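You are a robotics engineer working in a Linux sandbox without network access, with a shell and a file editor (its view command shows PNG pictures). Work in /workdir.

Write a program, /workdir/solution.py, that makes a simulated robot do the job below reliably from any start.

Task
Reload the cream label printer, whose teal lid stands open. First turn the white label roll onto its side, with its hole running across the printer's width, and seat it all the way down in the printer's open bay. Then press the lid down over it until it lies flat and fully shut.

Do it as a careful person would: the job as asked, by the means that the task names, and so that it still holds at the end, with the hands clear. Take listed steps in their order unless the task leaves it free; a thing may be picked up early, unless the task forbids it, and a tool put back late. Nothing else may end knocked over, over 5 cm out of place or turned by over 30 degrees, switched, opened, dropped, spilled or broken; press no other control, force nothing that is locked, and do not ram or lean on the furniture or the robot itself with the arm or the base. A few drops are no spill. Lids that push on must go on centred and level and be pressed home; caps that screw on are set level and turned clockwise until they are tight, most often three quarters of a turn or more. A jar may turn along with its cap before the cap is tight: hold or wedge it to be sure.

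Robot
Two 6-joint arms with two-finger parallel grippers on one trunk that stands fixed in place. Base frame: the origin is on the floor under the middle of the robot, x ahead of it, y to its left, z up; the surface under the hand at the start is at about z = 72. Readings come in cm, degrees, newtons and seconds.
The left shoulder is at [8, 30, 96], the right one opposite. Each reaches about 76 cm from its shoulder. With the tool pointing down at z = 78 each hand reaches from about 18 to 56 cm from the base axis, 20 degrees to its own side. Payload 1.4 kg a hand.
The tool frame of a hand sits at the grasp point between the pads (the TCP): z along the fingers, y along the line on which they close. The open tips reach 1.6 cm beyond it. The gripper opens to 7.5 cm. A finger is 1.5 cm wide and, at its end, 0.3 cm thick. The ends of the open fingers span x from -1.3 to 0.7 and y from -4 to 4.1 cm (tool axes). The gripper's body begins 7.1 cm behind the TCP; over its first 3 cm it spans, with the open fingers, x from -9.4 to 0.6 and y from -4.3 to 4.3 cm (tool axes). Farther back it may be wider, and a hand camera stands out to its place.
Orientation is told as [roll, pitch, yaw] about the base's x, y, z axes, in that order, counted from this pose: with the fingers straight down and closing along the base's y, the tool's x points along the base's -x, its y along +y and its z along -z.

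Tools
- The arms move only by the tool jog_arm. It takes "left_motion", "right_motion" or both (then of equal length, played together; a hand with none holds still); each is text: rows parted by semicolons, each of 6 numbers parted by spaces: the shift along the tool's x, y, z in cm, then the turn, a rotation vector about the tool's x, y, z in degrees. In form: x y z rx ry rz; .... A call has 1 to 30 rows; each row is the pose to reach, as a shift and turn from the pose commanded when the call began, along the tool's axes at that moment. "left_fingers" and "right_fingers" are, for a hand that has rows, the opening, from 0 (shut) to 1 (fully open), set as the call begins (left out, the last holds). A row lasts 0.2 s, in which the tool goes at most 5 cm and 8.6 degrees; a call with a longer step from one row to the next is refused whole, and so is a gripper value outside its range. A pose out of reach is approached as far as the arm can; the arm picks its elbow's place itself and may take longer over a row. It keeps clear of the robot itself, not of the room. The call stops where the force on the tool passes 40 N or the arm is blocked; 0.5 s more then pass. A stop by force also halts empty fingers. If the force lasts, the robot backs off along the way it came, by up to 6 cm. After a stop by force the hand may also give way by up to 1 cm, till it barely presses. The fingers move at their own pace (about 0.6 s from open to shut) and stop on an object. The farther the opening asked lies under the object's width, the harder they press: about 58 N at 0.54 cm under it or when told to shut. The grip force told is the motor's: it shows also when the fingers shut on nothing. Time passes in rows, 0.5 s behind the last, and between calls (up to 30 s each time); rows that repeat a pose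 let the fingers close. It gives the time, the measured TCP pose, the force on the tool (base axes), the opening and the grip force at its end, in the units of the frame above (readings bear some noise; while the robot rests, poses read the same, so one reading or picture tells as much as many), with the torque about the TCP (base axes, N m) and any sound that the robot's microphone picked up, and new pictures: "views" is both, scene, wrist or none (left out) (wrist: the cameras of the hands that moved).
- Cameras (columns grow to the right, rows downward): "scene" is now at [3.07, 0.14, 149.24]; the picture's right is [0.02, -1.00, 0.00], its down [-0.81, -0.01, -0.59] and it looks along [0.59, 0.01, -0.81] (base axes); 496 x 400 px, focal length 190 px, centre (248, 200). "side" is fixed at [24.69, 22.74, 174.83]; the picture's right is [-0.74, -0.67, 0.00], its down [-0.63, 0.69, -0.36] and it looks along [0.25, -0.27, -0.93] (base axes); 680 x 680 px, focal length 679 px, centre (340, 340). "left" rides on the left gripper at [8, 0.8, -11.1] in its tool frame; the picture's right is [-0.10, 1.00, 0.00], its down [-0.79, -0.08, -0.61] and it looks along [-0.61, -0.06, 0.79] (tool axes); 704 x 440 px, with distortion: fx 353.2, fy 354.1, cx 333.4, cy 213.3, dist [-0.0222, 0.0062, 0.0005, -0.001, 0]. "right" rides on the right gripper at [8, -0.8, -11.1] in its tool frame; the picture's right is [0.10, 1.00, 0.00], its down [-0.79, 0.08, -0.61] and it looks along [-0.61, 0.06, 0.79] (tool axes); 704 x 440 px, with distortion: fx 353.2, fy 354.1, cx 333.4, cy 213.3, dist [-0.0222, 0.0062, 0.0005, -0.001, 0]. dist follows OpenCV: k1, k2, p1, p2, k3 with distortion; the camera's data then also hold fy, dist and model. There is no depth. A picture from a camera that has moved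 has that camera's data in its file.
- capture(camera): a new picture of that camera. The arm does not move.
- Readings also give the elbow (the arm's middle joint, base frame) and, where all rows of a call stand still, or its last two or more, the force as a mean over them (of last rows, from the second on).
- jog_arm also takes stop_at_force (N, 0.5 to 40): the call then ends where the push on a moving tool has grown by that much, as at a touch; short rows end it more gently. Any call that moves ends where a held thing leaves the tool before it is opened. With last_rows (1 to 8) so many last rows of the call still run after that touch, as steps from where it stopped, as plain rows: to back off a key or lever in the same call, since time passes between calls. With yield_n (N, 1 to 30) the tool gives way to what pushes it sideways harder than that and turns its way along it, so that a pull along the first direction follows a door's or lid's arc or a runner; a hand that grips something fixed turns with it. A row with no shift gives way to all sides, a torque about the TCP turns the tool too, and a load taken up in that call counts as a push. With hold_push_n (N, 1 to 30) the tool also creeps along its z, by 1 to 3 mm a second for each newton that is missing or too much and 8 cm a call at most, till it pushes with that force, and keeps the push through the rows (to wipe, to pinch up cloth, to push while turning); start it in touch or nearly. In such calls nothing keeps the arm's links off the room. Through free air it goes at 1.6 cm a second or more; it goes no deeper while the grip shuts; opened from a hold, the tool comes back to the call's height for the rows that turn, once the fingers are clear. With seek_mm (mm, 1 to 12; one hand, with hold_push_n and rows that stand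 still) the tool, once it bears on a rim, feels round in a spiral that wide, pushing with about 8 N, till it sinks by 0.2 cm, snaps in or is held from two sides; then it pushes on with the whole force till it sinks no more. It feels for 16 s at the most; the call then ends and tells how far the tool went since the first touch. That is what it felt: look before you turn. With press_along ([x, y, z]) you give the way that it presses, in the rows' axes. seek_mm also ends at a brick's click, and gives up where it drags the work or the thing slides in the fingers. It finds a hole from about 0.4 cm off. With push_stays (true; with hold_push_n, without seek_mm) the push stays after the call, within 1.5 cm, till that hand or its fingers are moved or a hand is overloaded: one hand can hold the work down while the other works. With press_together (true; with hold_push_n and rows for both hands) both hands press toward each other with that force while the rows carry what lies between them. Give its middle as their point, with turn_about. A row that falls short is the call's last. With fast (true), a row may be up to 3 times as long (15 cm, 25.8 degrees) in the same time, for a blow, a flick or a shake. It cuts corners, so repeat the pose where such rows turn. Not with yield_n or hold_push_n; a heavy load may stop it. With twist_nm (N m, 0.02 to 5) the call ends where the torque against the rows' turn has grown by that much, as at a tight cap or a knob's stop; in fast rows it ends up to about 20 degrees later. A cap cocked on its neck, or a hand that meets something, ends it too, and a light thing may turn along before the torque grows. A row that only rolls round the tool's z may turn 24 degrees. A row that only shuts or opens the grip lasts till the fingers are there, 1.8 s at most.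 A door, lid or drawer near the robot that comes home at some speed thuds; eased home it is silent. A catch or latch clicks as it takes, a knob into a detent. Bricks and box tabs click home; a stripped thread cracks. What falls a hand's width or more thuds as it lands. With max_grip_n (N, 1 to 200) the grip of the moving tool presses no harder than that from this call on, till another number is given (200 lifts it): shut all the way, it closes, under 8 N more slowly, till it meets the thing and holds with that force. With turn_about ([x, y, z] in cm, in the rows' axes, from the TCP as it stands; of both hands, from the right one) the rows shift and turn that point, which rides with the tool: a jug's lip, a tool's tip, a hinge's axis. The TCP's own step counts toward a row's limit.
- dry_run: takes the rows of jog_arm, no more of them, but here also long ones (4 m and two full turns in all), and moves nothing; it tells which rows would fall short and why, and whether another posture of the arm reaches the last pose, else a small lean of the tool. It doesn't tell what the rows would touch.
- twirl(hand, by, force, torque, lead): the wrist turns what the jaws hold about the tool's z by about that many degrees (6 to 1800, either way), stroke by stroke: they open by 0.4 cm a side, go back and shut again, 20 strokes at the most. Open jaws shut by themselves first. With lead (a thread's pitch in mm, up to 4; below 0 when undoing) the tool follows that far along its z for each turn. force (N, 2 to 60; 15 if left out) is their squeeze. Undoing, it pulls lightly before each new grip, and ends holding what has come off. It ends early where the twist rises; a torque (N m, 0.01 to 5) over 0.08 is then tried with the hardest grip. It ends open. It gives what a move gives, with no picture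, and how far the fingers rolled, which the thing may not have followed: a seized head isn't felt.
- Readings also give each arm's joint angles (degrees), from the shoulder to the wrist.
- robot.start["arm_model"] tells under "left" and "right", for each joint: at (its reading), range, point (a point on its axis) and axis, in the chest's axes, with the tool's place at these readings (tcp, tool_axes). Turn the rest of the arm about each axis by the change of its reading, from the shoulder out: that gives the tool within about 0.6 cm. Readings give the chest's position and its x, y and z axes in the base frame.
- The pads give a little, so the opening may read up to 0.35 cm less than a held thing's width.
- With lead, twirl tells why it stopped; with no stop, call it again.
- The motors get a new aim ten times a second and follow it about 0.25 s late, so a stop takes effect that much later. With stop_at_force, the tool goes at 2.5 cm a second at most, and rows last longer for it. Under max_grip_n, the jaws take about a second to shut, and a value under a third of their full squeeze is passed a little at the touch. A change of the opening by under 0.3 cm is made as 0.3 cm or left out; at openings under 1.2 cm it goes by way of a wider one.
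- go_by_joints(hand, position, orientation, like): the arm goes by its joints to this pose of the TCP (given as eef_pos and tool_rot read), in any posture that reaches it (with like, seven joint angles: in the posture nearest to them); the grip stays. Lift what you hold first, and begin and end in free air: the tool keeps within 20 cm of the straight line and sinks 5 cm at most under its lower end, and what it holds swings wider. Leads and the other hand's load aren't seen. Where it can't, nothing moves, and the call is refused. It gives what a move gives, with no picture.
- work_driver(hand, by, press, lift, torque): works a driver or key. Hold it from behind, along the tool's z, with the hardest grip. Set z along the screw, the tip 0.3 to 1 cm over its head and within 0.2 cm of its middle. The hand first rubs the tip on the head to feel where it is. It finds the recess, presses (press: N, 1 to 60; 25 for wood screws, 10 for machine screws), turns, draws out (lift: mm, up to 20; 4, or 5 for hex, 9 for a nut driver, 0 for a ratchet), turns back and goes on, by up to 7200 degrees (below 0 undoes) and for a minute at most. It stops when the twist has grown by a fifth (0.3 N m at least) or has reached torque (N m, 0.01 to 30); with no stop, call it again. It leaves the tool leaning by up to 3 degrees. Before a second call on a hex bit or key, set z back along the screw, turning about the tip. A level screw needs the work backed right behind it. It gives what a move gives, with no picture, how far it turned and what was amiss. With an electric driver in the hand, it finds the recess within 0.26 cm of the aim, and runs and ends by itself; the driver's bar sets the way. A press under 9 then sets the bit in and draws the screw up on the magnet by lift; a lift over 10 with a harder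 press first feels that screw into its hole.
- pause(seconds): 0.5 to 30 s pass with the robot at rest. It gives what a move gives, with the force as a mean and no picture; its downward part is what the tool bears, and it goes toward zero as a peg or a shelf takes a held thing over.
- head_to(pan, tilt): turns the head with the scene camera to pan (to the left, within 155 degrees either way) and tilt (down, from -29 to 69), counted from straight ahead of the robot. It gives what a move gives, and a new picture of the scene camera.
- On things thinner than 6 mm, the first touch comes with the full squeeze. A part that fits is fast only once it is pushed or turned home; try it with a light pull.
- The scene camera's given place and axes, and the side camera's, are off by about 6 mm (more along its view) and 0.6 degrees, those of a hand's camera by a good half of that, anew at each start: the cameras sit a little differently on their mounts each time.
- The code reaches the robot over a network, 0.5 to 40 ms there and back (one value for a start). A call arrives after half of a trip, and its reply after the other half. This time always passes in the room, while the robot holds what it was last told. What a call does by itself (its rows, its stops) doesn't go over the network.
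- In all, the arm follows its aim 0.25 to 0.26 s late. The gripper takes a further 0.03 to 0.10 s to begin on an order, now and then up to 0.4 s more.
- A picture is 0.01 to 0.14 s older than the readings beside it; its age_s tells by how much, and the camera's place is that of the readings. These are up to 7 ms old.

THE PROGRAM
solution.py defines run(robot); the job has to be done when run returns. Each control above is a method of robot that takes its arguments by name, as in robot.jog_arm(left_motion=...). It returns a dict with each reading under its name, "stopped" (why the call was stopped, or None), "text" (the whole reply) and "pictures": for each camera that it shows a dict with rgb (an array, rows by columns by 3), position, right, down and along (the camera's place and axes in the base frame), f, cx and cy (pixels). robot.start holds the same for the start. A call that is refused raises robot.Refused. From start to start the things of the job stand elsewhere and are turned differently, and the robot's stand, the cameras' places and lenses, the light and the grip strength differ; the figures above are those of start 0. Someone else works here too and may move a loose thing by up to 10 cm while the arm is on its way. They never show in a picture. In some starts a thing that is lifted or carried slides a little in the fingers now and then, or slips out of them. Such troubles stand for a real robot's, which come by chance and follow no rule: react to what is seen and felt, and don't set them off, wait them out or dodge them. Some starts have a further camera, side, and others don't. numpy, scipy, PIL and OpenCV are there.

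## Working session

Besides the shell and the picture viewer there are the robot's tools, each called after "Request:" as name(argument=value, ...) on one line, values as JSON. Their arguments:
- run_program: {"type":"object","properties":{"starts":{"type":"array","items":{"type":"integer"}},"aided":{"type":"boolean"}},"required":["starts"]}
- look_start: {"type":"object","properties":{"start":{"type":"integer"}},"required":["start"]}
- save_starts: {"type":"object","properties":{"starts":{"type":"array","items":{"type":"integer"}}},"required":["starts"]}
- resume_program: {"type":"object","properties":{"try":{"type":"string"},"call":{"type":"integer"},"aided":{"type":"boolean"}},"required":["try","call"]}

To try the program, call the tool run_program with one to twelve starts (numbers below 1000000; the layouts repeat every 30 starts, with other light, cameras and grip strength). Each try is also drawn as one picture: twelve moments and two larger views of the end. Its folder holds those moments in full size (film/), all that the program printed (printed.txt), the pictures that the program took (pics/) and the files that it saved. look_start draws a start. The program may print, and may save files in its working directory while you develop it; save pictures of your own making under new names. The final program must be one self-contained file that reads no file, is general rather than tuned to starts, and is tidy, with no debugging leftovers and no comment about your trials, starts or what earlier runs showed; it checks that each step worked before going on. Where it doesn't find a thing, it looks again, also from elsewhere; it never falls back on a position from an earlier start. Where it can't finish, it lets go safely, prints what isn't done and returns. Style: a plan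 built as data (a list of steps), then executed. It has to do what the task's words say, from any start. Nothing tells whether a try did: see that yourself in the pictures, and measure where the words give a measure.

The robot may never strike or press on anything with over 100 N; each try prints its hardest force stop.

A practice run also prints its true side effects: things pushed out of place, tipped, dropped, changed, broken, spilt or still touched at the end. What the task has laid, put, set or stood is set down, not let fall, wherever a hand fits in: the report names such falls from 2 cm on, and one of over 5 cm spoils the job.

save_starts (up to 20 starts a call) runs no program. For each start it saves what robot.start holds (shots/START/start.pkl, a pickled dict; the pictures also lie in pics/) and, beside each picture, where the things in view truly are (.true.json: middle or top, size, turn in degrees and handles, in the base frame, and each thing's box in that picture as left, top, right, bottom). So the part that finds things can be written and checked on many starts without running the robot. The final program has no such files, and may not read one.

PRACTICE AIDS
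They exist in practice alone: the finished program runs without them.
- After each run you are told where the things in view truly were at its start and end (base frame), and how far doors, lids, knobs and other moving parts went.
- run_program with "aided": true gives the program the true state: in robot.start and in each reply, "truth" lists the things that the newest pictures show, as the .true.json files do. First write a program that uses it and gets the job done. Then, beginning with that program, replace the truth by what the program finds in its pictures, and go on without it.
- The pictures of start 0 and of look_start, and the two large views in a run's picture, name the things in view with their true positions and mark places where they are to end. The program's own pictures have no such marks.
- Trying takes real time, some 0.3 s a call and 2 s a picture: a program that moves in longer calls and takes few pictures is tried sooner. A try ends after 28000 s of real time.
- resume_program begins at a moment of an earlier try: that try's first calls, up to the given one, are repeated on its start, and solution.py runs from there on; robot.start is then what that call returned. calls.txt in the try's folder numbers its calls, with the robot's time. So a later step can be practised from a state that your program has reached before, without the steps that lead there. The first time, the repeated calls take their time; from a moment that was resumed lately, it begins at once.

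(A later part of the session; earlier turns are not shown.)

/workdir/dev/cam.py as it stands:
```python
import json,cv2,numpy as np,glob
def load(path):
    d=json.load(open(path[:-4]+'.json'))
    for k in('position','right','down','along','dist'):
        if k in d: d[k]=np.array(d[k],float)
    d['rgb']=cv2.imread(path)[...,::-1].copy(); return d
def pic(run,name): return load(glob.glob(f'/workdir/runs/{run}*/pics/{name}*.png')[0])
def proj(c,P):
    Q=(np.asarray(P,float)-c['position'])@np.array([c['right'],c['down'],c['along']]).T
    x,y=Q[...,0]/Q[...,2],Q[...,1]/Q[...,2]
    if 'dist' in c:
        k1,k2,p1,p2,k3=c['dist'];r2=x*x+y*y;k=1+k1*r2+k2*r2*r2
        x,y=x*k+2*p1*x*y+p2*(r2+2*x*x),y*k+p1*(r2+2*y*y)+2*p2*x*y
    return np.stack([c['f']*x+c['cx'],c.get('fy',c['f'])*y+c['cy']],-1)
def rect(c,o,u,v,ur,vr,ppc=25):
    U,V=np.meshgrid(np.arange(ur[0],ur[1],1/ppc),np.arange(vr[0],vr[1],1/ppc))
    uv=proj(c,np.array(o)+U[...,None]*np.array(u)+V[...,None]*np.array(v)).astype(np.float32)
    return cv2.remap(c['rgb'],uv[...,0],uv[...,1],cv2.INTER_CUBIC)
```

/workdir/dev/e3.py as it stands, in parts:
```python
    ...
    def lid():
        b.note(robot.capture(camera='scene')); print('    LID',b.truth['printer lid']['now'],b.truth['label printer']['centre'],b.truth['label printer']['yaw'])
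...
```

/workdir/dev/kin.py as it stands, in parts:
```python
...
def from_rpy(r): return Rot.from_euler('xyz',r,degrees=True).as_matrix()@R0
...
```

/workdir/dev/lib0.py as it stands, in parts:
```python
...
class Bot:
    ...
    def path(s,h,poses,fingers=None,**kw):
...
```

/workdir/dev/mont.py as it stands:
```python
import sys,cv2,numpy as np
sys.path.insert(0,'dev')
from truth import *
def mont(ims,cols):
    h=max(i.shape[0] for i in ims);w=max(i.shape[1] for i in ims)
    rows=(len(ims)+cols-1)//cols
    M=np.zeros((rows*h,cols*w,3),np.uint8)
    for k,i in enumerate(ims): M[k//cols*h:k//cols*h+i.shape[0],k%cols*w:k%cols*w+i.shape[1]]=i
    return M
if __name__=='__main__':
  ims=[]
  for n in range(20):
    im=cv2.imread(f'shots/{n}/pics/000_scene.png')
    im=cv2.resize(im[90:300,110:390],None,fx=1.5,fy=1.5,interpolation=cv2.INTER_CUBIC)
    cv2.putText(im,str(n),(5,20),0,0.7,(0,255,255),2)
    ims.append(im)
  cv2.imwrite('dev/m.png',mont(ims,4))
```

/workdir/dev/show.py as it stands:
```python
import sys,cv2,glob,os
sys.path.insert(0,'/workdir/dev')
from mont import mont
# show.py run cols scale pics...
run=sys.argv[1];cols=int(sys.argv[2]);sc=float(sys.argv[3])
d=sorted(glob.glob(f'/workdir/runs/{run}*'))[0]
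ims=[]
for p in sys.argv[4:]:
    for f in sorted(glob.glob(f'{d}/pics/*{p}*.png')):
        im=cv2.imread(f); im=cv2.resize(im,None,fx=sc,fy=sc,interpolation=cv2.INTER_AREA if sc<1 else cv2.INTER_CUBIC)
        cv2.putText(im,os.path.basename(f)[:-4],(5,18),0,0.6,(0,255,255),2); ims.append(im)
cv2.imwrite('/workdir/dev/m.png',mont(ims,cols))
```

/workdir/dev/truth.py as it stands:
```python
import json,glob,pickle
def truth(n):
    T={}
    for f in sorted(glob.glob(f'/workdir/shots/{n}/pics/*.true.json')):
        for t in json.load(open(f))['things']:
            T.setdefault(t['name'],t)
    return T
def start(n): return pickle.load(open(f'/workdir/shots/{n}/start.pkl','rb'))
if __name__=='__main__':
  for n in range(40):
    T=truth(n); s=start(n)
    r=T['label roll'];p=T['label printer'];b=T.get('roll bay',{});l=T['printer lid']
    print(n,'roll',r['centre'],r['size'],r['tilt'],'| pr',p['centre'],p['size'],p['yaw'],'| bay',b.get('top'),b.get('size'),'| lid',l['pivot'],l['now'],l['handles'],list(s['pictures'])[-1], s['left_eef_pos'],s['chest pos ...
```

```bash
cd /workdir; cut -c1-220 runs/008*/printed.txt | head -28; python3 dev/show.py 008 3 0.7 '0[0-9][1-9]_left' '0[1-9]0_left'
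```

```text
pre    cmd [ 59.9  14.6 100.4] at [59.96, 14.55, 101.01] [-0.4, -70.6, -14.3] F [-2.0, -0.3, 1.6] w 0.0  {}
over   cmd [71.9 11.6 98.4] at [71.8, 11.51, 98.77] [-0.5, -70.4, -14.2] F [-10.2, 2.5, -1.2] w 0.0  {}
   err [-0.13  0.08 -0.67] [ 0.1  1.  -0.1]
touch  cmd [70.7 12.  94.2] at [70.73, 11.87, 95.07] [-0.2, -57.0, -15.0] F [-5.4, 2.1, -0.8] w 0.0  {}
    LID 100.0 [51.0, 7.0, 76.2] -90.0
th95   cmd [68.9 12.1 94.3] at [69.53, 11.86, 94.53] [-0.7, -56.3, -14.7] F [11.1, -3.4, 1.8] w 0.0  {}
    LID 97.4 [51.0, 7.0, 76.2] -90.0
th90   cmd [67.5 12.1 94.6] at [68.33, 11.84, 94.88] [-0.5, -54.2, -14.9] F [9.7, -2.4, 1.5] w 0.0  {}
    LID 92.8 [51.0, 7.0, 76.2] -90.0
th80   cmd [65.  12.1 95.1] at [65.76, 11.82, 95.28] [-0.1, -48.3, -15.2] F [1.4, -0.2, -1.0] w 0.0  {}
    LID 82.9 [51.0, 7.0, 76.2] -90.0
th70   cmd [62.6 12.  95.2] at [63.1, 11.89, 95.29] [0.0, -41.8, -15.1] F [2.8, -0.3, 0.9] w 0.0  {}
    LID 72.8 [51.0, 7.0, 76.2] -90.0
th60   cmd [60.3 11.9 94.7] at [60.32, 11.96, 94.41] [0.0, -35.0, -15.1] F [-4.1, 1.5, -1.8] w 0.0  {}
    LID 60.9 [51.0, 7.0, 76.2] -90.0
th45   cmd [56.7 11.9 92.9] at [56.73, 12.06, 92.06] [-0.1, -30.5, -15.2] F [7.3, -1.5, 0.4] w 0.0  {'heard': 'click'}
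    LID -0.0 [51.0, 7.0, 76.2] -90.0
th30   cmd [53.6 12.  90.2] at [53.46, 12.09, 89.48] [-0.2, -26.6, -14.9] F [-4.5, 2.1, -0.8] w 0.0  {}
    LID -0.0 [51.0, 7.0, 76.2] -90.0
th20   cmd [52. 12. 88.] at [51.96, 12.23, 87.45] [0.0, -24.2, -15.1] F [6.4, -2.2, 0.0] w 0.0  {}
    LID -0.0 [51.0, 7.0, 76.2] -90.0
th10   cmd [50.8 12.  85.6] at [51.13, 11.97, 86.21] [-0.2, -23.2, -15.0] F [0.3, 0.3, 3.0] w 0.0  {}
    LID -0.0 [51.0, 7.0, 76.2] -90.0
th5    cmd [50.4 12.  84.3] at [50.56, 12.09, 84.83] [0.0, -21.9, -15.1] F [-3.4, 1.7, 0.8] w 0.0  {}
    LID -0.0 [51.0, 7.0, 76.2] -90.0
th0    cmd [50. 12. 83.] at [50.39, 12.05, 84.39] [0.0, -21.5, -15.2] F [1.5, 0.1, 5.4] w 0.0  {}
    LID -0.0 [51.0, 7.0, 76.2] -90.0
press  cmd [50. 12. 82.] at [50.41, 12.06, 84.34] [0.0, -21.5, -15.2] F [-1.0, 0.8, 9.3] w 0.0  {}
```

View /workdir/dev/m.png

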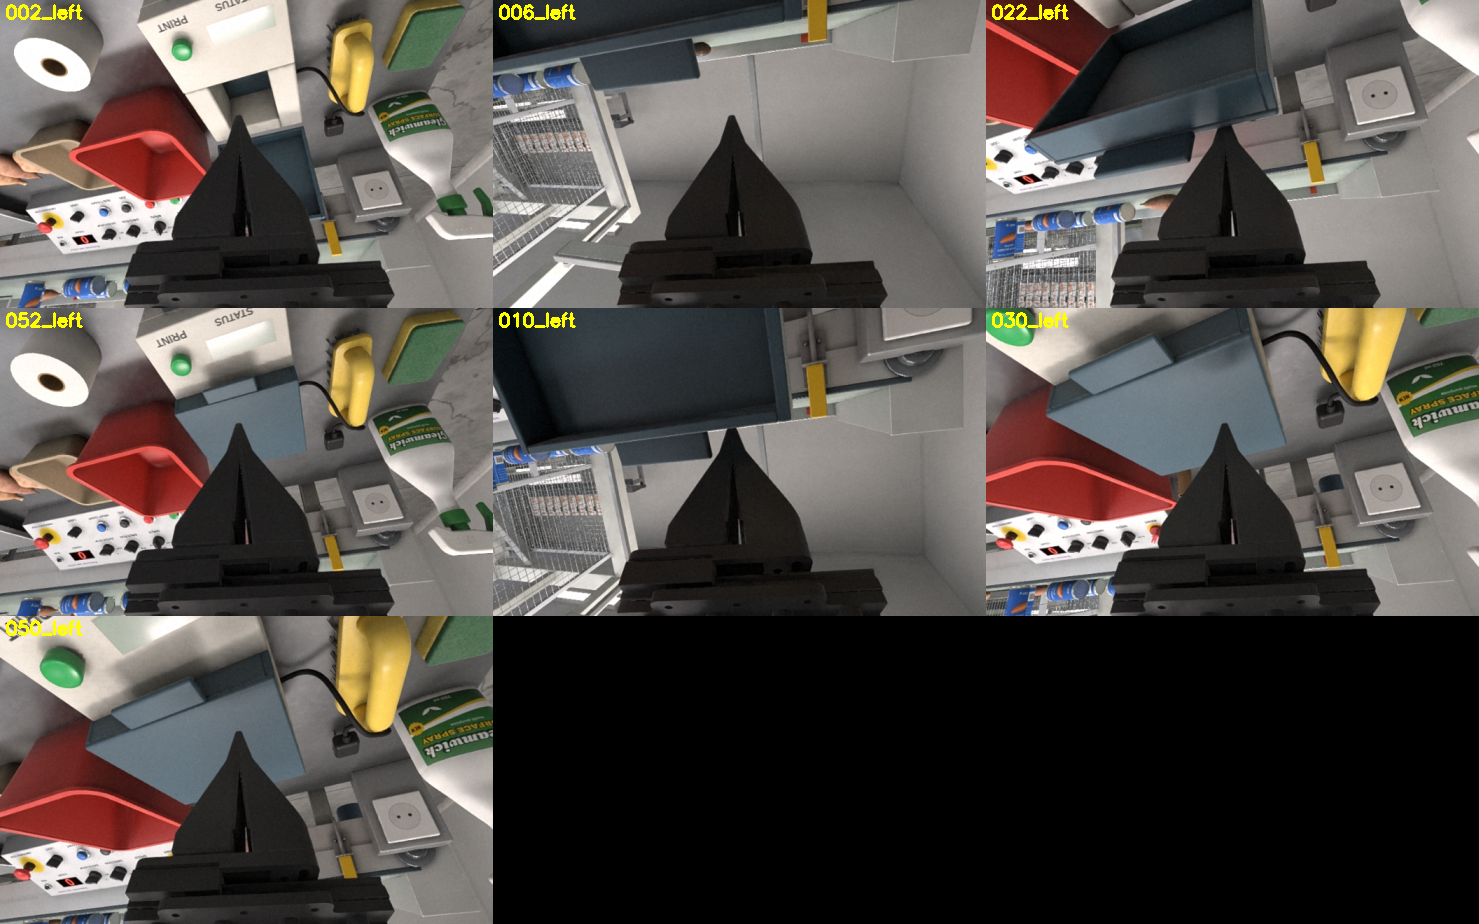

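```bash
cd /workdir; cat > dev/a.py <<'E'
import sys; sys.path.insert(0,'dev')
from cam import *; from truth import *; from mont import mont; from kin import *
ims=[]
for h in('left','right'):
  for n in (0,1,2,3,4,5):
    s=start(n);c=s['pictures'][h]
    p=np.array(s[h+'_eef_pos']);R=from_rpy(s[h+'_tool_rot'])
    print(h,n,(R.T@(c['position']-p)).round(2),(R.T@c['right']).round(3),(R.T@c['along']).round(3))
    im=cv2.resize(c['rgb'][130:330,150:520,::-1],None,fx=1.5,fy=1.5,interpolation=cv2.INTER_CUBIC)
    for y in(-3.75,3.75):
        for P in([0.7,y,1.6],[-.1,y,1.6],[0.7,y,-1],[0.7,y,-3],[0.7,y,-5]):
            u=proj(c,p+R@np.array(P)); cv2.circle(im,(int((u[0]-150+.5)*1.5),int((u[1]-130+.5)*1.5)),2,(0,0,255),-1)
    ims.append(im)
cv2.imwrite('dev/m.png',mont(ims,3))
E
python3 dev/a.py
```

```text
left 0 [  7.98   0.91 -11.18] [-0.097  0.995  0.001] [-0.609 -0.06   0.791]
left 1 [  8.14   0.84 -11.16] [-0.098  0.995  0.001] [-0.609 -0.06   0.791]
left 2 [  7.93   0.84 -11.16] [-0.097  0.995  0.   ] [-0.609 -0.06   0.791]
left 3 [  8.     0.87 -11.15] [-0.096  0.995 -0.001] [-0.609 -0.058  0.791]
left 4 [  8.18   0.71 -11.18] [-0.097  0.995 -0.001] [-0.609 -0.058  0.791]
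left 5 [  7.93   0.78 -11.16] [-0.097  0.995  0.001] [-0.608 -0.06   0.791]
right 0 [  8.01  -0.82 -11.07] [ 0.098  0.995 -0.   ] [-0.608  0.06   0.791]
right 1 [  8.01  -0.76 -11.06] [ 0.096  0.995 -0.   ] [-0.609  0.059  0.791]
right 2 [  8.2   -0.84 -10.94] [0.098 0.995 0.   ] [-0.61  0.06  0.79]
right 3 [  8.02  -0.8  -11.07] [ 0.099  0.995 -0.   ] [-0.61   0.061  0.79 ]
right 4 [  8.02  -0.74 -11.05] [0.098 0.995 0.   ] [-0.609  0.06   0.791]
right 5 [  8.07  -0.82 -11.07] [ 0.098  0.995 -0.   ] [-0.609  0.06   0.791]
```

View /workdir/dev/m.png

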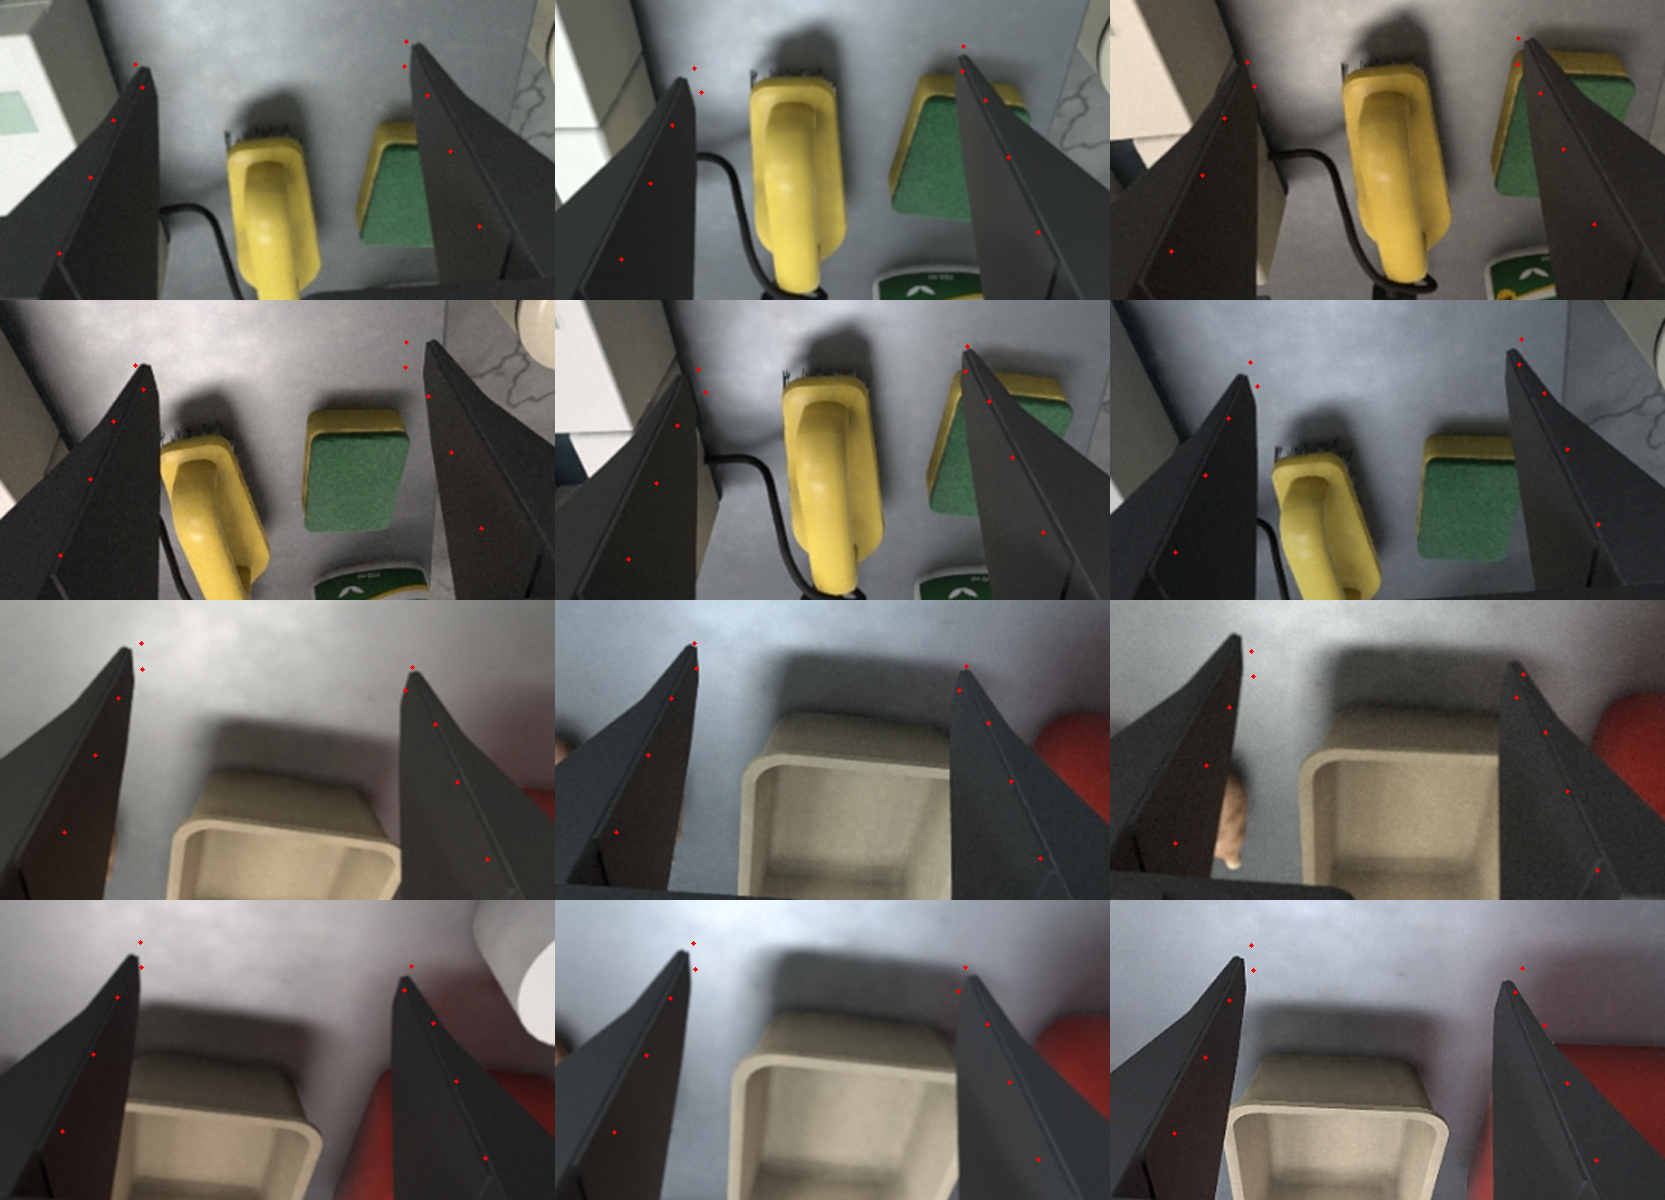

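```bash
mkdir -p /workdir/src; cd /workdir; cat > src/a_head.py <<'E'
"""Reload the label printer: lay the roll on its side, seat it in the bay, press the lid shut.

The roll is wider than the grippers open, so the right hand takes it by its wall (one finger in
the core) and lays it down. The left hand then takes it by its two end faces, lowers it into the
bay and shuts the lid. Things are found by fitting their known shapes to edges in the pictures.
Units: cm, degrees, newtons. Poses are 4 x 4 matrices in the base frame.
"""
import cv2
import numpy as np
from scipy.spatial.transform import Rotation

TABLE_Z = 72.0
ROLL_RADIUS, ROLL_LENGTH, CORE_RADIUS, HOLE_RADIUS = 4.0, 7.2, 1.42, 1.25

# The printer's frame: origin on the table under its middle, x toward its back, z up.
DECK_Z, DECK_FRONT, DECK_BACK, DECK_SIDE = 8.5, -10.0, 13.0, 7.5
BAY_FRONT, BAY_BACK, BAY_SIDE, BAY_FLOOR = 0.5, 10.5, 4.0, 1.2
BUTTON = np.array([-6.2, -4.2, 9.7])
HINGE = np.array([13.2, 0.0, 8.6])
LID_LENGTH, LID_DEPTH, LID_OPEN = 15.0, 3.0, 100.0

FULL_OPENING = 7.5
FINGERTIP = np.array([0.2, 0.0, 1.6])  # middle of the tips, in the tool frame

X, Y, Z = np.eye(3)


# ---------------------------------------------------------------- geometry

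def unit(v):
    return v / np.maximum(np.linalg.norm(v, axis=-1, keepdims=True), 1e-9)


def turn(vector):
    """Rotation matrix of a rotation vector in degrees."""
    return Rotation.from_rotvec(np.asarray(vector, float), degrees=True).as_matrix()


def turn_between(a, b):
    """Rotation vector (degrees, base axes) that takes the axes of pose a to those of pose b."""
    return Rotation.from_matrix(b[:3, :3] @ a[:3, :3].T).as_rotvec(degrees=True)


def frame(position, axes=np.eye(3)):
    pose = np.eye(4)
    pose[:3, :3], pose[:3, 3] = axes, position
    return pose


def place(pose, points):
    return np.asarray(points, float) @ pose[:3, :3].T + pose[:3, 3]


def relative(pose, points):
    """Base-frame points in the frame of the pose."""
    return (np.asarray(points, float) - pose[:3, 3]) @ pose[:3, :3]


def shifted(pose, offset):
    return frame(pose[:3, 3] + offset, pose[:3, :3])


def nudged(pose, step):
    """The pose shifted by step[:3] and turned about its own origin by step[3:] (base axes)."""
    return frame(pose[:3, 3] + step[:3], turn(step[3:]) @ pose[:3, :3])


def difference(a, b):
    """The step by which nudged takes pose a to pose b."""
    return np.r_[b[:3, 3] - a[:3, 3], turn_between(a, b)]


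def tool_axes(roll=0.0, pitch=0.0, yaw=0.0):
    """The tool's axes for an orientation as the robot tells it."""
    return Rotation.from_euler("xyz", [roll, pitch, yaw], degrees=True).as_matrix() @ np.diag([-1.0, 1, -1])


def tool_at(point, axes, own_point=FINGERTIP):
    """The tool pose that brings a point of the tool to a place."""
    return frame(point - axes @ own_point, axes)


def heading(v):
    return np.degrees(np.arctan2(v[1], v[0]))


def angle_between(a, b):
    return np.degrees(np.arccos(np.clip(unit(a) @ unit(b), -1, 1)))

E
cat > src/b_view.py <<'E'

# ---------------------------------------------------------------- pictures and edge fitting

class View:
    """One picture with its camera. Pixels marked in `blocked` are not used."""

    def __init__(self, picture, pose=None):
        self.rgb = cv2.GaussianBlur(picture["rgb"].astype(np.float32), (0, 0), 0.7)
        self.gray = self.rgb.mean(axis=2)
        self.pose = camera_pose(picture) if pose is None else pose
        self.focal = np.array([picture["f"], picture.get("fy", picture["f"])])
        self.centre = np.array([picture["cx"], picture["cy"]]) - 0.5
        self.dist = np.asarray(picture.get("dist", np.zeros(5)), float)
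        self.blocked = np.zeros(self.gray.shape, np.uint8)

    @property
    def eye(self):
        return self.pose[:3, 3]

    def project(self, points):
        """Pixels of base-frame points; those behind or far beside the camera land off the picture."""
        local = relative(self.pose, points)
        depth = np.maximum(local[..., 2], 0.5)
        x, y = np.clip(local[..., 0] / depth, -2.5, 2.5), np.clip(local[..., 1] / depth, -2.5, 2.5)
        k1, k2, p1, p2, k3 = self.dist
        r2 = x * x + y * y
        radial = 1 + r2 * (k1 + r2 * (k2 + r2 * k3))
        bent = np.stack([x * radial + 2 * p1 * x * y + p2 * (r2 + 2 * x * x),
                         y * radial + 2 * p2 * x * y + p1 * (r2 + 2 * y * y)], axis=-1)
        return bent * self.focal + self.centre

    def lookup(self, image, pixels):
        """Nearest pixel values, and whether each pixel is in the picture and not blocked."""
        rows, columns = self.gray.shape
        u, v = np.rint(pixels[..., 0]).astype(int), np.rint(pixels[..., 1]).astype(int)
        inside = (u >= 2) & (u < columns - 2) & (v >= 2) & (v < rows - 2)
        u, v = u * inside, v * inside
        return image[v, u], inside & (self.blocked[v, u] == 0)

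    def block(self, points, margin=3):
        """Marks the convex body with these corners as standing in the way."""
        hull = cv2.convexHull(np.rint(self.project(points)).astype(np.int32))
        cv2.fillConvexPoly(self.blocked, hull, 1)
        cv2.polylines(self.blocked, [hull], True, 1, 2 * margin)


def camera_pose(picture):
    axes = np.column_stack([picture["right"], picture["down"], picture["along"]])
    return frame(picture["position"], Rotation.from_matrix(axes).as_matrix())


def edge(a, b, brighter=None, spacing=0.35):
    """Rows of (point, direction, brighter side) along a straight edge; no side if it isn't known."""
    a, b = np.asarray(a, float), np.asarray(b, float)
    count = max(2, int(np.linalg.norm(b - a) / spacing))
    points = a + ((np.arange(count) + 0.5) / count)[:, None] * (b - a)
    side = np.zeros(3) if brighter is None else np.asarray(brighter, float)
    return np.hstack([points, np.tile(np.r_[unit(b - a), side], (count, 1))])


def arc(radius, z, angles, brighter=0):
    """The same along a circle about the z axis; brighter is +1 for outside and -1 for inside."""
    out = np.column_stack([np.cos(angles), np.sin(angles), 0 * angles])
    return np.hstack([radius * out + z * Z, np.cross(Z, out), brighter * out])


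def projected_edges(view, pose, edges):
    """Points, pixels, picture normals and the expected sign of the slope along those normals."""
    points = place(pose, edges[:, :3])
    pixels = view.project(points)
    along = unit(view.project(points + 0.05 * edges[:, 3:6] @ pose[:3, :3].T) - pixels)
    normals = np.column_stack([-along[:, 1], along[:, 0]])
    toward = view.project(points + 0.05 * edges[:, 6:] @ pose[:3, :3].T) - pixels
    return points, pixels, normals, np.sign((toward * normals).sum(axis=1))


def edge_offsets(view, pixels, normals, signs, reach):
    """How far along each normal the best brightness step lies, and a weight (0 if there is none)."""
    steps = np.arange(-reach - 2, reach + 2.1, 0.5)
    line = pixels[:, None] + steps[None, :, None] * normals[:, None]
    along = np.column_stack([normals[:, 1], -normals[:, 0]])[:, None]
    profile = 0
    for aside in (-1.5, 0, 1.5):
        grid = (line + aside * along).astype(np.float32)
        profile = profile + cv2.remap(view.gray, grid[..., 0], grid[..., 1], cv2.INTER_LINEAR) / 3
    usable = view.lookup(view.gray, line)[1]
    slope = (profile[:, 4:] - profile[:, :-4]) / 2
    slope = np.where(signs[:, None] == 0, np.abs(slope), slope * signs[:, None])
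    left, middle, right = slope[:, :-2], slope[:, 1:-1], slope[:, 2:]
    peak = (middle > left) & (middle >= right) & (middle > 1.2) & usable[:, :-6] & usable[:, 6:]
    steps = steps[3:-3]
    merit = np.where(peak, np.sqrt(np.abs(middle)) * np.exp(-0.5 * (steps / reach) ** 2), 0)
    rows, best = np.arange(len(pixels)), merit.argmax(axis=1)
    left, middle, right = left[rows, best], middle[rows, best], right[rows, best]
    fine = 0.25 * (right - left) / np.maximum(2 * middle - left - right, 1e-3)
    weight = np.where(peak[rows, best], np.minimum(middle / 6, 1), 0)
    return steps[best] + np.clip(fine, -0.25, 0.25), weight


def fit_edges(view, outline, pose, slack, reaches=(8, 5, 3, 2, 2), expected=None):
    """Aligns a shape with the picture.

    outline(eye) gives the shape's edges as seen from a point in its own frame; slack tells how
    far (cm, degrees; base axes) the pose may lie from the expected one. Returns the pose, the
    share of the edge points in view that lie on an edge of the picture, and their number.
    """
    expected = pose if expected is None else expected
    stiffness = 1 / np.asarray(slack, float) ** 2
    share, seen = 0.0, 0
    for reach in reaches:
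        edges = outline(relative(pose, view.eye))
        points, pixels, normals, signs = projected_edges(view, pose, edges)
        keep = view.lookup(view.gray, pixels)[1]
        seen = int(keep.sum())
        if seen < 8:
            return pose, 0.0, seen
        points, pixels, normals, signs = points[keep], pixels[keep], normals[keep], signs[keep]
        offsets, weights = edge_offsets(view, pixels, normals, signs, reach)
        slide = np.column_stack([((view.project(points + 0.01 * axis) - pixels) * normals).sum(axis=1)
                                 for axis in (X, Y, Z)]) / 0.01
        jacobian = np.hstack([slide, np.radians(np.cross(points - pose[:3, 3], slide))])
        pull, step = difference(pose, expected), np.zeros(6)
        for scale in np.geomspace(reach, max(0.5, reach / 5), 5):
            w = weights / (1 + ((offsets - jacobian @ step) / scale) ** 2) ** 2
            step = np.linalg.solve((jacobian.T * w) @ jacobian + np.diag(stiffness),
                                   (jacobian.T * w) @ offsets + stiffness * pull)
        pose = nudged(pose, step)
        share = float(np.mean((weights > 0.25) & (np.abs(offsets - jacobian @ step) < 1.0)))
    return pose, share, seen

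E
cat > dev/a.py <<'E'
import sys; sys.path.insert(0,'dev')
from truth import *; from mont import mont
exec(open('src/a_head.py').read()+open('src/b_view.py').read())
# rough model; measure the mean offsets in the tool frame
def model(par):
    E=[]
    for s in(-1,1):
        o=[np.array([0.6,s*(3.75+a),z]) for a,z in zip(par[:4],(1.5,-0.5,-1.5,-4))]
        i=[np.array([a,s*3.75,z]) for a,z in zip(par[4:7],(1.6,0,-2))]
        t0=np.array([par[7],s*3.75,1.6]); t1=np.array([par[7],s*(3.75+0.25),1.6])
        E+=[edge(o[0],o[1],s*Y,.15),edge(o[2],o[3],s*Y,.15),edge(i[0],i[1],-s*Y,.15),edge(i[1],i[2],-s*Y,.15),edge(t0,t1,Z+X,.08),edge(t0-0.15*X,i[0]+.1*X,-s*Y,.15)]
    return np.vstack(E)
par=np.array([0.25,0.6,0.9,2.0,-0.2,-1.3,-2.7,0.6])
data=[]
for n in range(40):
  s=start(n)
  for h in('left','right'):
    data.append([View(s['pictures'][h]),frame(s[h+'_eef_pos'],tool_axes(*s[h+'_tool_rot'])),None,h,n])
for it in range(6):
    E=model(par);H=np.zeros((8,8));g=np.zeros(8);sh=[];D=[]
    for d in data:
        v,T=d[:2]
        P,share,seen=fit_edges(v,lambda e:E,T if d[2] is None else d[2],[.3,.3,.3,.3,.3,.3],(16,12,8,5,3,2) if it<2 else (4,2,2),expected=T); d[2]=P;sh.append(share)
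        D.append(T[:3,:3].T@(P[:3,3]-T[:3,3]))
    D=np.array(D);m=D.mean(0)
    for d in data:
        v,T,P=d[:3]; P=shifted(P,-T[:3,:3]@(m*[1,0,0])); d[2]=P
        pts,px,nm,sg=projected_edges(v,P,E);off,w=edge_offsets(v,px,nm,sg,6 if it<3 else 3)
        J=[]
        for k in range(8):
            q=par.copy();q[k]+=1e-4;E2=model(q)
            J.append(((v.project(place(P,E2[:,:3]))-px)*nm).sum(1)/1e-4 if len(E2)==len(E) else 0*off)
        J=np.array(J).T;w=w/(1+(off/2)**2);H+=(J.T*w)@J;g+=(J.T*w)@off
    par=par+np.linalg.solve(H+np.eye(8),g)
    print(it,par.round(3),'share',np.mean(sh).round(2),np.min(sh).round(2),'mean',D[0::2].mean(0).round(2),D[1::2].mean(0).round(2),'std',D.std(0).round(2))
ims=[]
for d in data[:6]:
    v,T,P=d[:3];im=cv2.resize(v.rgb[140:300,170:500,::-1].astype(np.uint8),None,fx=2.5,fy=2.5,interpolation=cv2.INTER_CUBIC)
    for u in v.project(place(P,E[:,:3])): cv2.circle(im,(int((u[0]-170+.5)*2.5),int((u[1]-140+.5)*2.5)),1,(0,0,255),-1)
    ims.append(im)
cv2.imwrite('dev/m.png',mont(ims,2))
E
python3 dev/a.py
```

```text
0 [ 0.176  0.57   0.742  1.808  0.054 -1.561 -2.87   0.505] share 0.61 0.4 mean [-0.16  0.01  0.28] [-0.17 -0.04  0.31] std [0.28 0.24 0.31]
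1 [ 0.169  0.578  0.743  1.796  0.232 -1.62  -2.862  0.353] share 0.8 0.66 mean [ 0.01 -0.    0.25] [-0.02 -0.03  0.3 ] std [0.3  0.24 0.31]
2 [ 0.173  0.581  0.746  1.793  0.341 -1.655 -2.87   0.313] share 0.81 0.69 mean [0.01 0.   0.24] [-0.01 -0.03  0.28] std [0.29 0.24 0.31]
3 [ 0.178  0.581  0.75   1.797  0.402 -1.673 -2.872  0.312] share 0.82 0.69 mean [0.01 0.   0.23] [-0.01 -0.03  0.27] std [0.29 0.24 0.32]
4 [ 0.18   0.583  0.754  1.802  0.439 -1.685 -2.875  0.317] share 0.81 0.68 mean [0.01 0.   0.22] [-0.01 -0.03  0.25] std [0.29 0.24 0.32]
5 [ 0.183  0.585  0.758  1.807  0.452 -1.696 -2.879  0.324] share 0.8 0.68 mean [0.01 0.   0.21] [-0.01 -0.03  0.24] std [0.29 0.24 0.32]
```

View /workdir/dev/m.png

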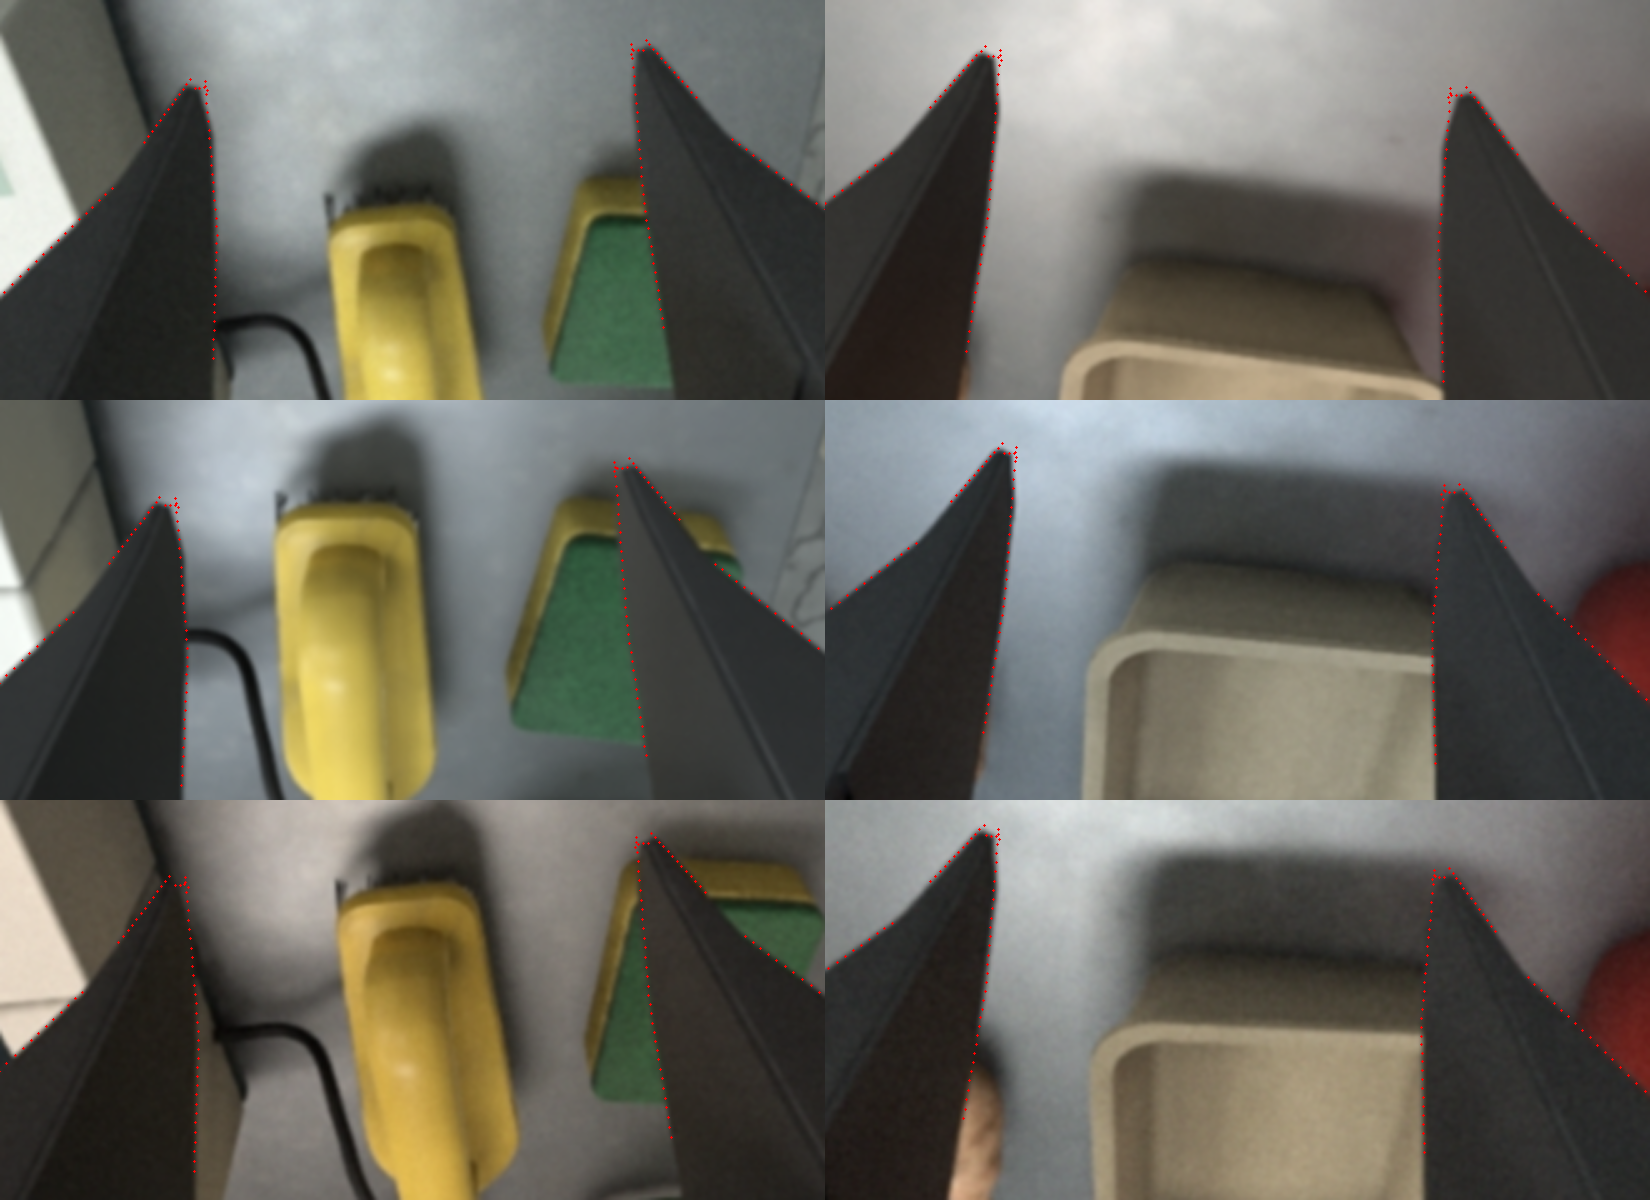

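```bash
cd /workdir; cat >> dev/a.py <<'E'
# mean picture back-projected on planes, with the mean offset removed
ppc=80
def plane(v,P,pts):
    uv=v.project(place(P,pts)).astype(np.float32); return cv2.remap(v.gray,uv[...,0],uv[...,1],cv2.INTER_CUBIC)
A=[];B=[]
for d in data:
    v,T,P=d[:3]; P=shifted(P,-T[:3,:3]@(m*[0,1,1]))
    if d[3]=='left' and 0: continue
    for s in(-1,1):
        yy,zz=np.meshgrid(np.arange(-1,3,1/ppc),np.arange(2.5,-5,-1/ppc))
        A.append(plane(v,P,np.stack([0*yy+.5,s*(3.75+yy),zz],-1)))
        xx,zz=np.meshgrid(np.arange(2,-5,-1/ppc),np.arange(2.5,-5,-1/ppc))
        B.append(plane(v,P,np.stack([xx,0*xx+s*3.75,zz],-1)))
ims=[]
for M,x0,sg in((A,-1,1),(B,2,-1)):
    im=np.clip(np.median(M,0)*1.6,0,255).astype(np.uint8);im=cv2.cvtColor(im,cv2.COLOR_GRAY2BGR)
    for k in range(0,im.shape[1],ppc): cv2.line(im,(k,0),(k,600),(0,0,255),1);cv2.putText(im,'%d'%(x0+sg*k/ppc),(k+2,12),0,.45,(0,0,255))
    for z in range(2,-5,-1): k=int((2.5-z)*ppc);cv2.line(im,(0,k),(900,k),(0,0,255),1);cv2.putText(im,'%d'%z,(2,k-2),0,.45,(0,0,255))
    ims.append(im)
cv2.imwrite('dev/m.png',cv2.resize(np.hstack(ims),None,fx=1.5,fy=1.5))
E
python3 dev/a.py >/dev/null
```

```text
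(no output)
```

View /workdir/dev/m.png

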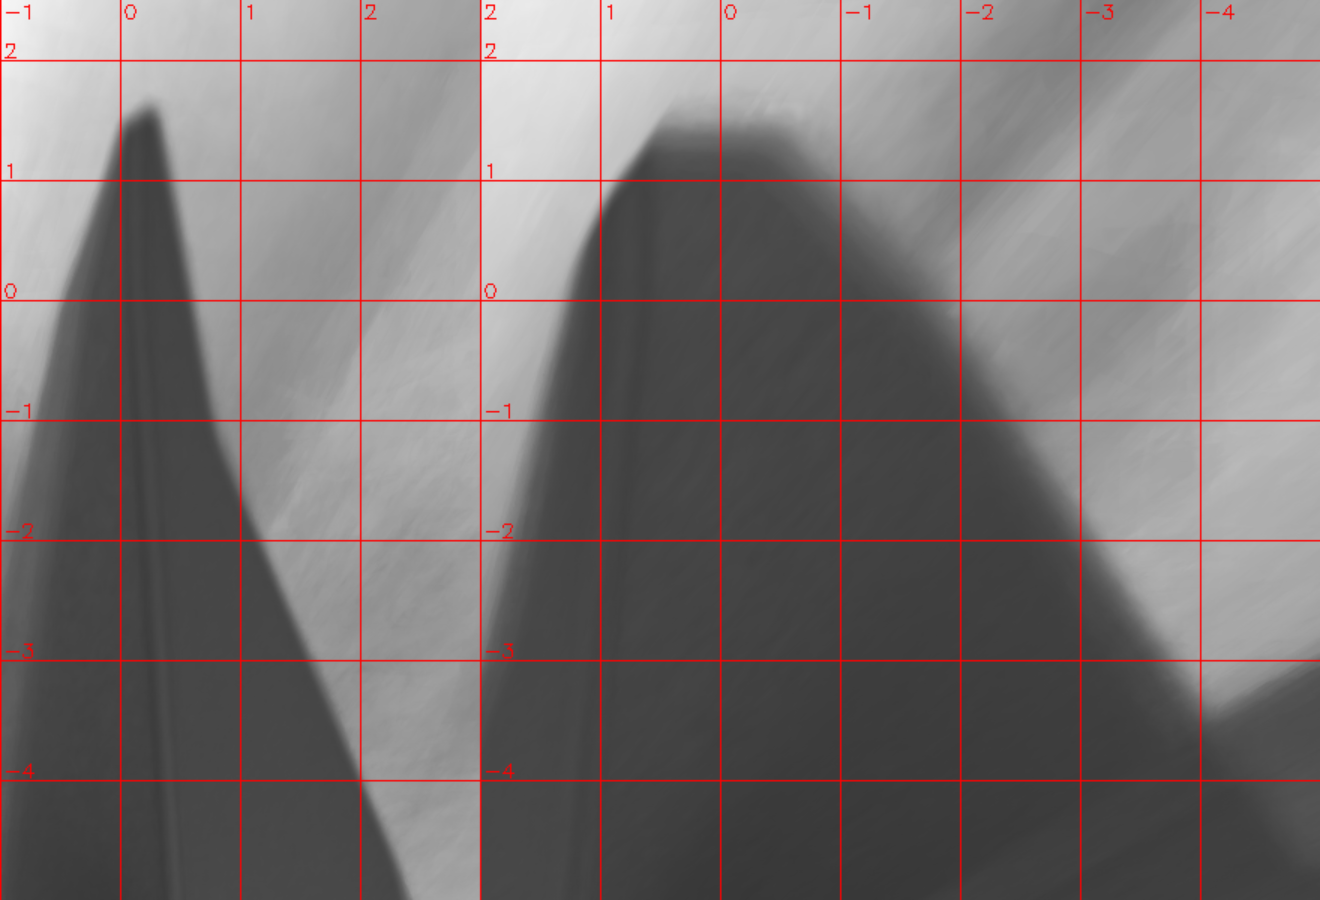

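```bash
cd /workdir; cat > src/c_shapes.py <<'E'

# ---------------------------------------------------------------- shapes

def finger_edges(opening):
    """The outline of both fingers as the hand's camera sees it, in the tool frame."""
    edges = []
    for side in (-1, 1):
        def corner(x, out, z):
            return [x, side * (opening / 2 + out), z]
        back = [corner(0.5, 0.33, 1.55), corner(0.5, 0.77, -1.05), corner(0.5, 2.0, -4.0)]
        pad = [corner(0.4, 0, 1.42), corner(-0.55, 0, 1.42), corner(-1.72, 0, 0), corner(-3.3, 0, -2.45)]
        edges += [edge(a, b, side * Y, 0.15) for a, b in zip(back, back[1:])]
        edges += [edge(a, b, -side * Y, 0.15) for a, b in zip(pad, pad[1:])]
        edges.append(edge(corner(0.5, 0.05, 1.52), corner(0.5, 0.25, 1.6), Z, 0.06))
    return np.vstack(edges)


def gripper_bodies(opening):
    """Convex parts that cover the fingers and the gripper's body, in the tool frame."""
    bodies = [[[x, y, z] for x in (-9.4, 0.9) for y in (-7, 7) for z in (-5.1, -8)]]
    levels = [(1.6, -0.6, 0.33), (-1.05, -2.5, 0.8), (-5.5, -5.4, 2.7)]  # z, far edge, thickness
    for side in (-1, 1):
        for pair in zip(levels, levels[1:]):
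            bodies.append([[x, side * (opening / 2 + out), z]
                           for z, far, thick in pair for x in (0.55, far) for out in (0, thick)])
    return bodies


def roll_edges(eye, count=72):
    """The roll's visible edges; its frame has the origin in its middle and z along its hole."""
    half, bearing = ROLL_LENGTH / 2, np.arctan2(eye[1], eye[0])
    limb = np.arccos(min(ROLL_RADIUS / np.hypot(eye[0], eye[1]), 1))
    around = np.linspace(-np.pi, np.pi, count, endpoint=False)
    edges = []
    for end in (-1, 1):
        face_shows = end * eye[2] > half
        angles = around if face_shows else around[np.abs(around) < limb]
        edges.append(arc(ROLL_RADIUS, end * half, bearing + angles))
        if end * eye[2] - half > 0.3 * np.linalg.norm(eye):
            edges.append(arc(CORE_RADIUS, end * half, around[::2], brighter=1))
    for angle in (bearing - limb, bearing + limb):
        out = ROLL_RADIUS * np.array([np.cos(angle), np.sin(angle), 0])
        edges.append(edge(out - half * Z, out + half * Z, spacing=2 * np.pi * ROLL_RADIUS / count))
    return np.vstack(edges)


def roll_body(count=24):
    around = np.linspace(0, 2 * np.pi, count, endpoint=False)
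    return np.vstack([arc(ROLL_RADIUS, z, around)[:, :3] for z in (-ROLL_LENGTH / 2, ROLL_LENGTH / 2)])


def lid_frame(angle):
    """The lid in the printer's frame: x from its hinge to its free edge, z out of its top."""
    return frame(HINGE, turn(angle * Y) @ np.diag([-1.0, -1, 1]))


def moved_edges(pose, edges):
    axes = pose[:3, :3].T
    return np.hstack([place(pose, edges[:, :3]), edges[:, 3:6] @ axes, edges[:, 6:] @ axes])


def deck_edges():
    """Edges of the printer's front deck, which the lid never covers."""
    z, back = DECK_Z, -2.5
    edges = [edge([DECK_FRONT, -DECK_SIDE, z], [DECK_FRONT, DECK_SIDE, z], X)]
    edges += [edge([DECK_FRONT, s * DECK_SIDE, z], [back, s * DECK_SIDE, z], -s * Y) for s in (-1, 1)]
    display = [[-7.4, -0.9, z], [-5.0, -0.9, z], [-5.0, 6.1, z], [-7.4, 6.1, z]]
    edges += [edge(display[i], display[(i + 1) % 4], out) for i, out in enumerate((-Y, X, Y, -X))]
    return np.vstack(edges)


def printer_edges(eye):
    """The visible edges of the printer with its lid open."""
    z = DECK_Z
    edges = [deck_edges(), edge([BAY_FRONT, -BAY_SIDE, z], [BAY_FRONT, BAY_SIDE, z], -X),
             edge([BAY_BACK, -BAY_SIDE, z], [BAY_BACK, BAY_SIDE, z], X)]
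    for s in (-1, 1):
        edges.append(edge([-2.5, s * DECK_SIDE, z], [DECK_BACK, s * DECK_SIDE, z], -s * Y))
        edges.append(edge([BAY_FRONT, s * BAY_SIDE, z], [BAY_BACK, s * BAY_SIDE, z], s * Y))
    rim = [edge([0, -DECK_SIDE, 0], [0, DECK_SIDE, 0], -X)]
    rim += [edge([0, s * DECK_SIDE, 0], [LID_LENGTH, s * DECK_SIDE, 0], s * Y)
            for s in (-1, 1) if -s * eye[1] < DECK_SIDE]
    return np.vstack(edges + [moved_edges(lid_frame(LID_OPEN), np.vstack(rim))])

E
cat > dev/V.py <<'E'
import sys,os; sys.path.insert(0,'/workdir/dev')
from truth import *; from mont import mont; from cam import load,pic
for f in sorted(os.listdir('/workdir/src')):
    if f[0] in 'abcd': exec(compile(open('/workdir/src/'+f).read(),f,'exec'))
def draw(v,items,box=None,sc=1.0):
    im=v.rgb[...,::-1].clip(0,255).astype(np.uint8).copy(); im[v.blocked>0]=im[v.blocked>0]//2+np.array([40,0,40],np.uint8)
    x0,y0,x1,y1=box or (0,0,im.shape[1],im.shape[0])
    im=cv2.resize(im[y0:y1,x0:x1],None,fx=sc,fy=sc,interpolation=cv2.INTER_CUBIC)
    for P,out,col in items:
        E=out(relative(P,v.eye))
        for u in v.project(place(P,E[:,:3])): cv2.circle(im,(int((u[0]-x0+.5)*sc),int((u[1]-y0+.5)*sc)),1,col,-1)
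    return im
def txt(im,t): cv2.putText(im,t,(4,16),0,.5,(0,255,255),1); return im
E
cat > dev/a.py <<'E'
from V import *
E=finger_edges(7.5);D=[];sh=[];ims=[]
for n in range(40):
  s=start(n)
  for h in('left','right'):
    v=View(s['pictures'][h]);T=frame(s[h+'_eef_pos'],tool_axes(*s[h+'_tool_rot']))
    P,share,seen=fit_edges(v,lambda e:E,T,[.3,.3,.3,.3,.3,.3],(20,14,8,5,3,2,2))
    d=difference(T,P);D.append(np.r_[T[:3,:3].T@d[:3],T[:3,:3].T@d[3:]]);sh.append(share)
    if n<2: 
        for b in gripper_bodies(7.5): v.block(place(P,b))
        ims.append(draw(v,[(P,lambda e:E,(0,0,255))]))
D=np.array(D);print(D[::2].mean(0).round(2),D[1::2].mean(0).round(2),D.std(0).round(2),np.round(sh,2))
cv2.imwrite('dev/m.png',mont(ims,2))
E
cd /workdir; PYTHONPATH=dev python3 dev/a.py
```

```text
Traceback (most recent call last):
  File "/workdir/dev/a.py", line 1, in <module>
    from V import *
  File "/workdir/dev/V.py", line 2, in <module>
    from truth import *; from mont import mont; from cam import load,pic
                         ^^^^^^^^^^^^^^^^^^^^^
  File "/workdir/dev/mont.py", line 1, in <module>
    import sys,cv2,numpy as np
ModuleNotFoundError: No module named 'cv2'
```

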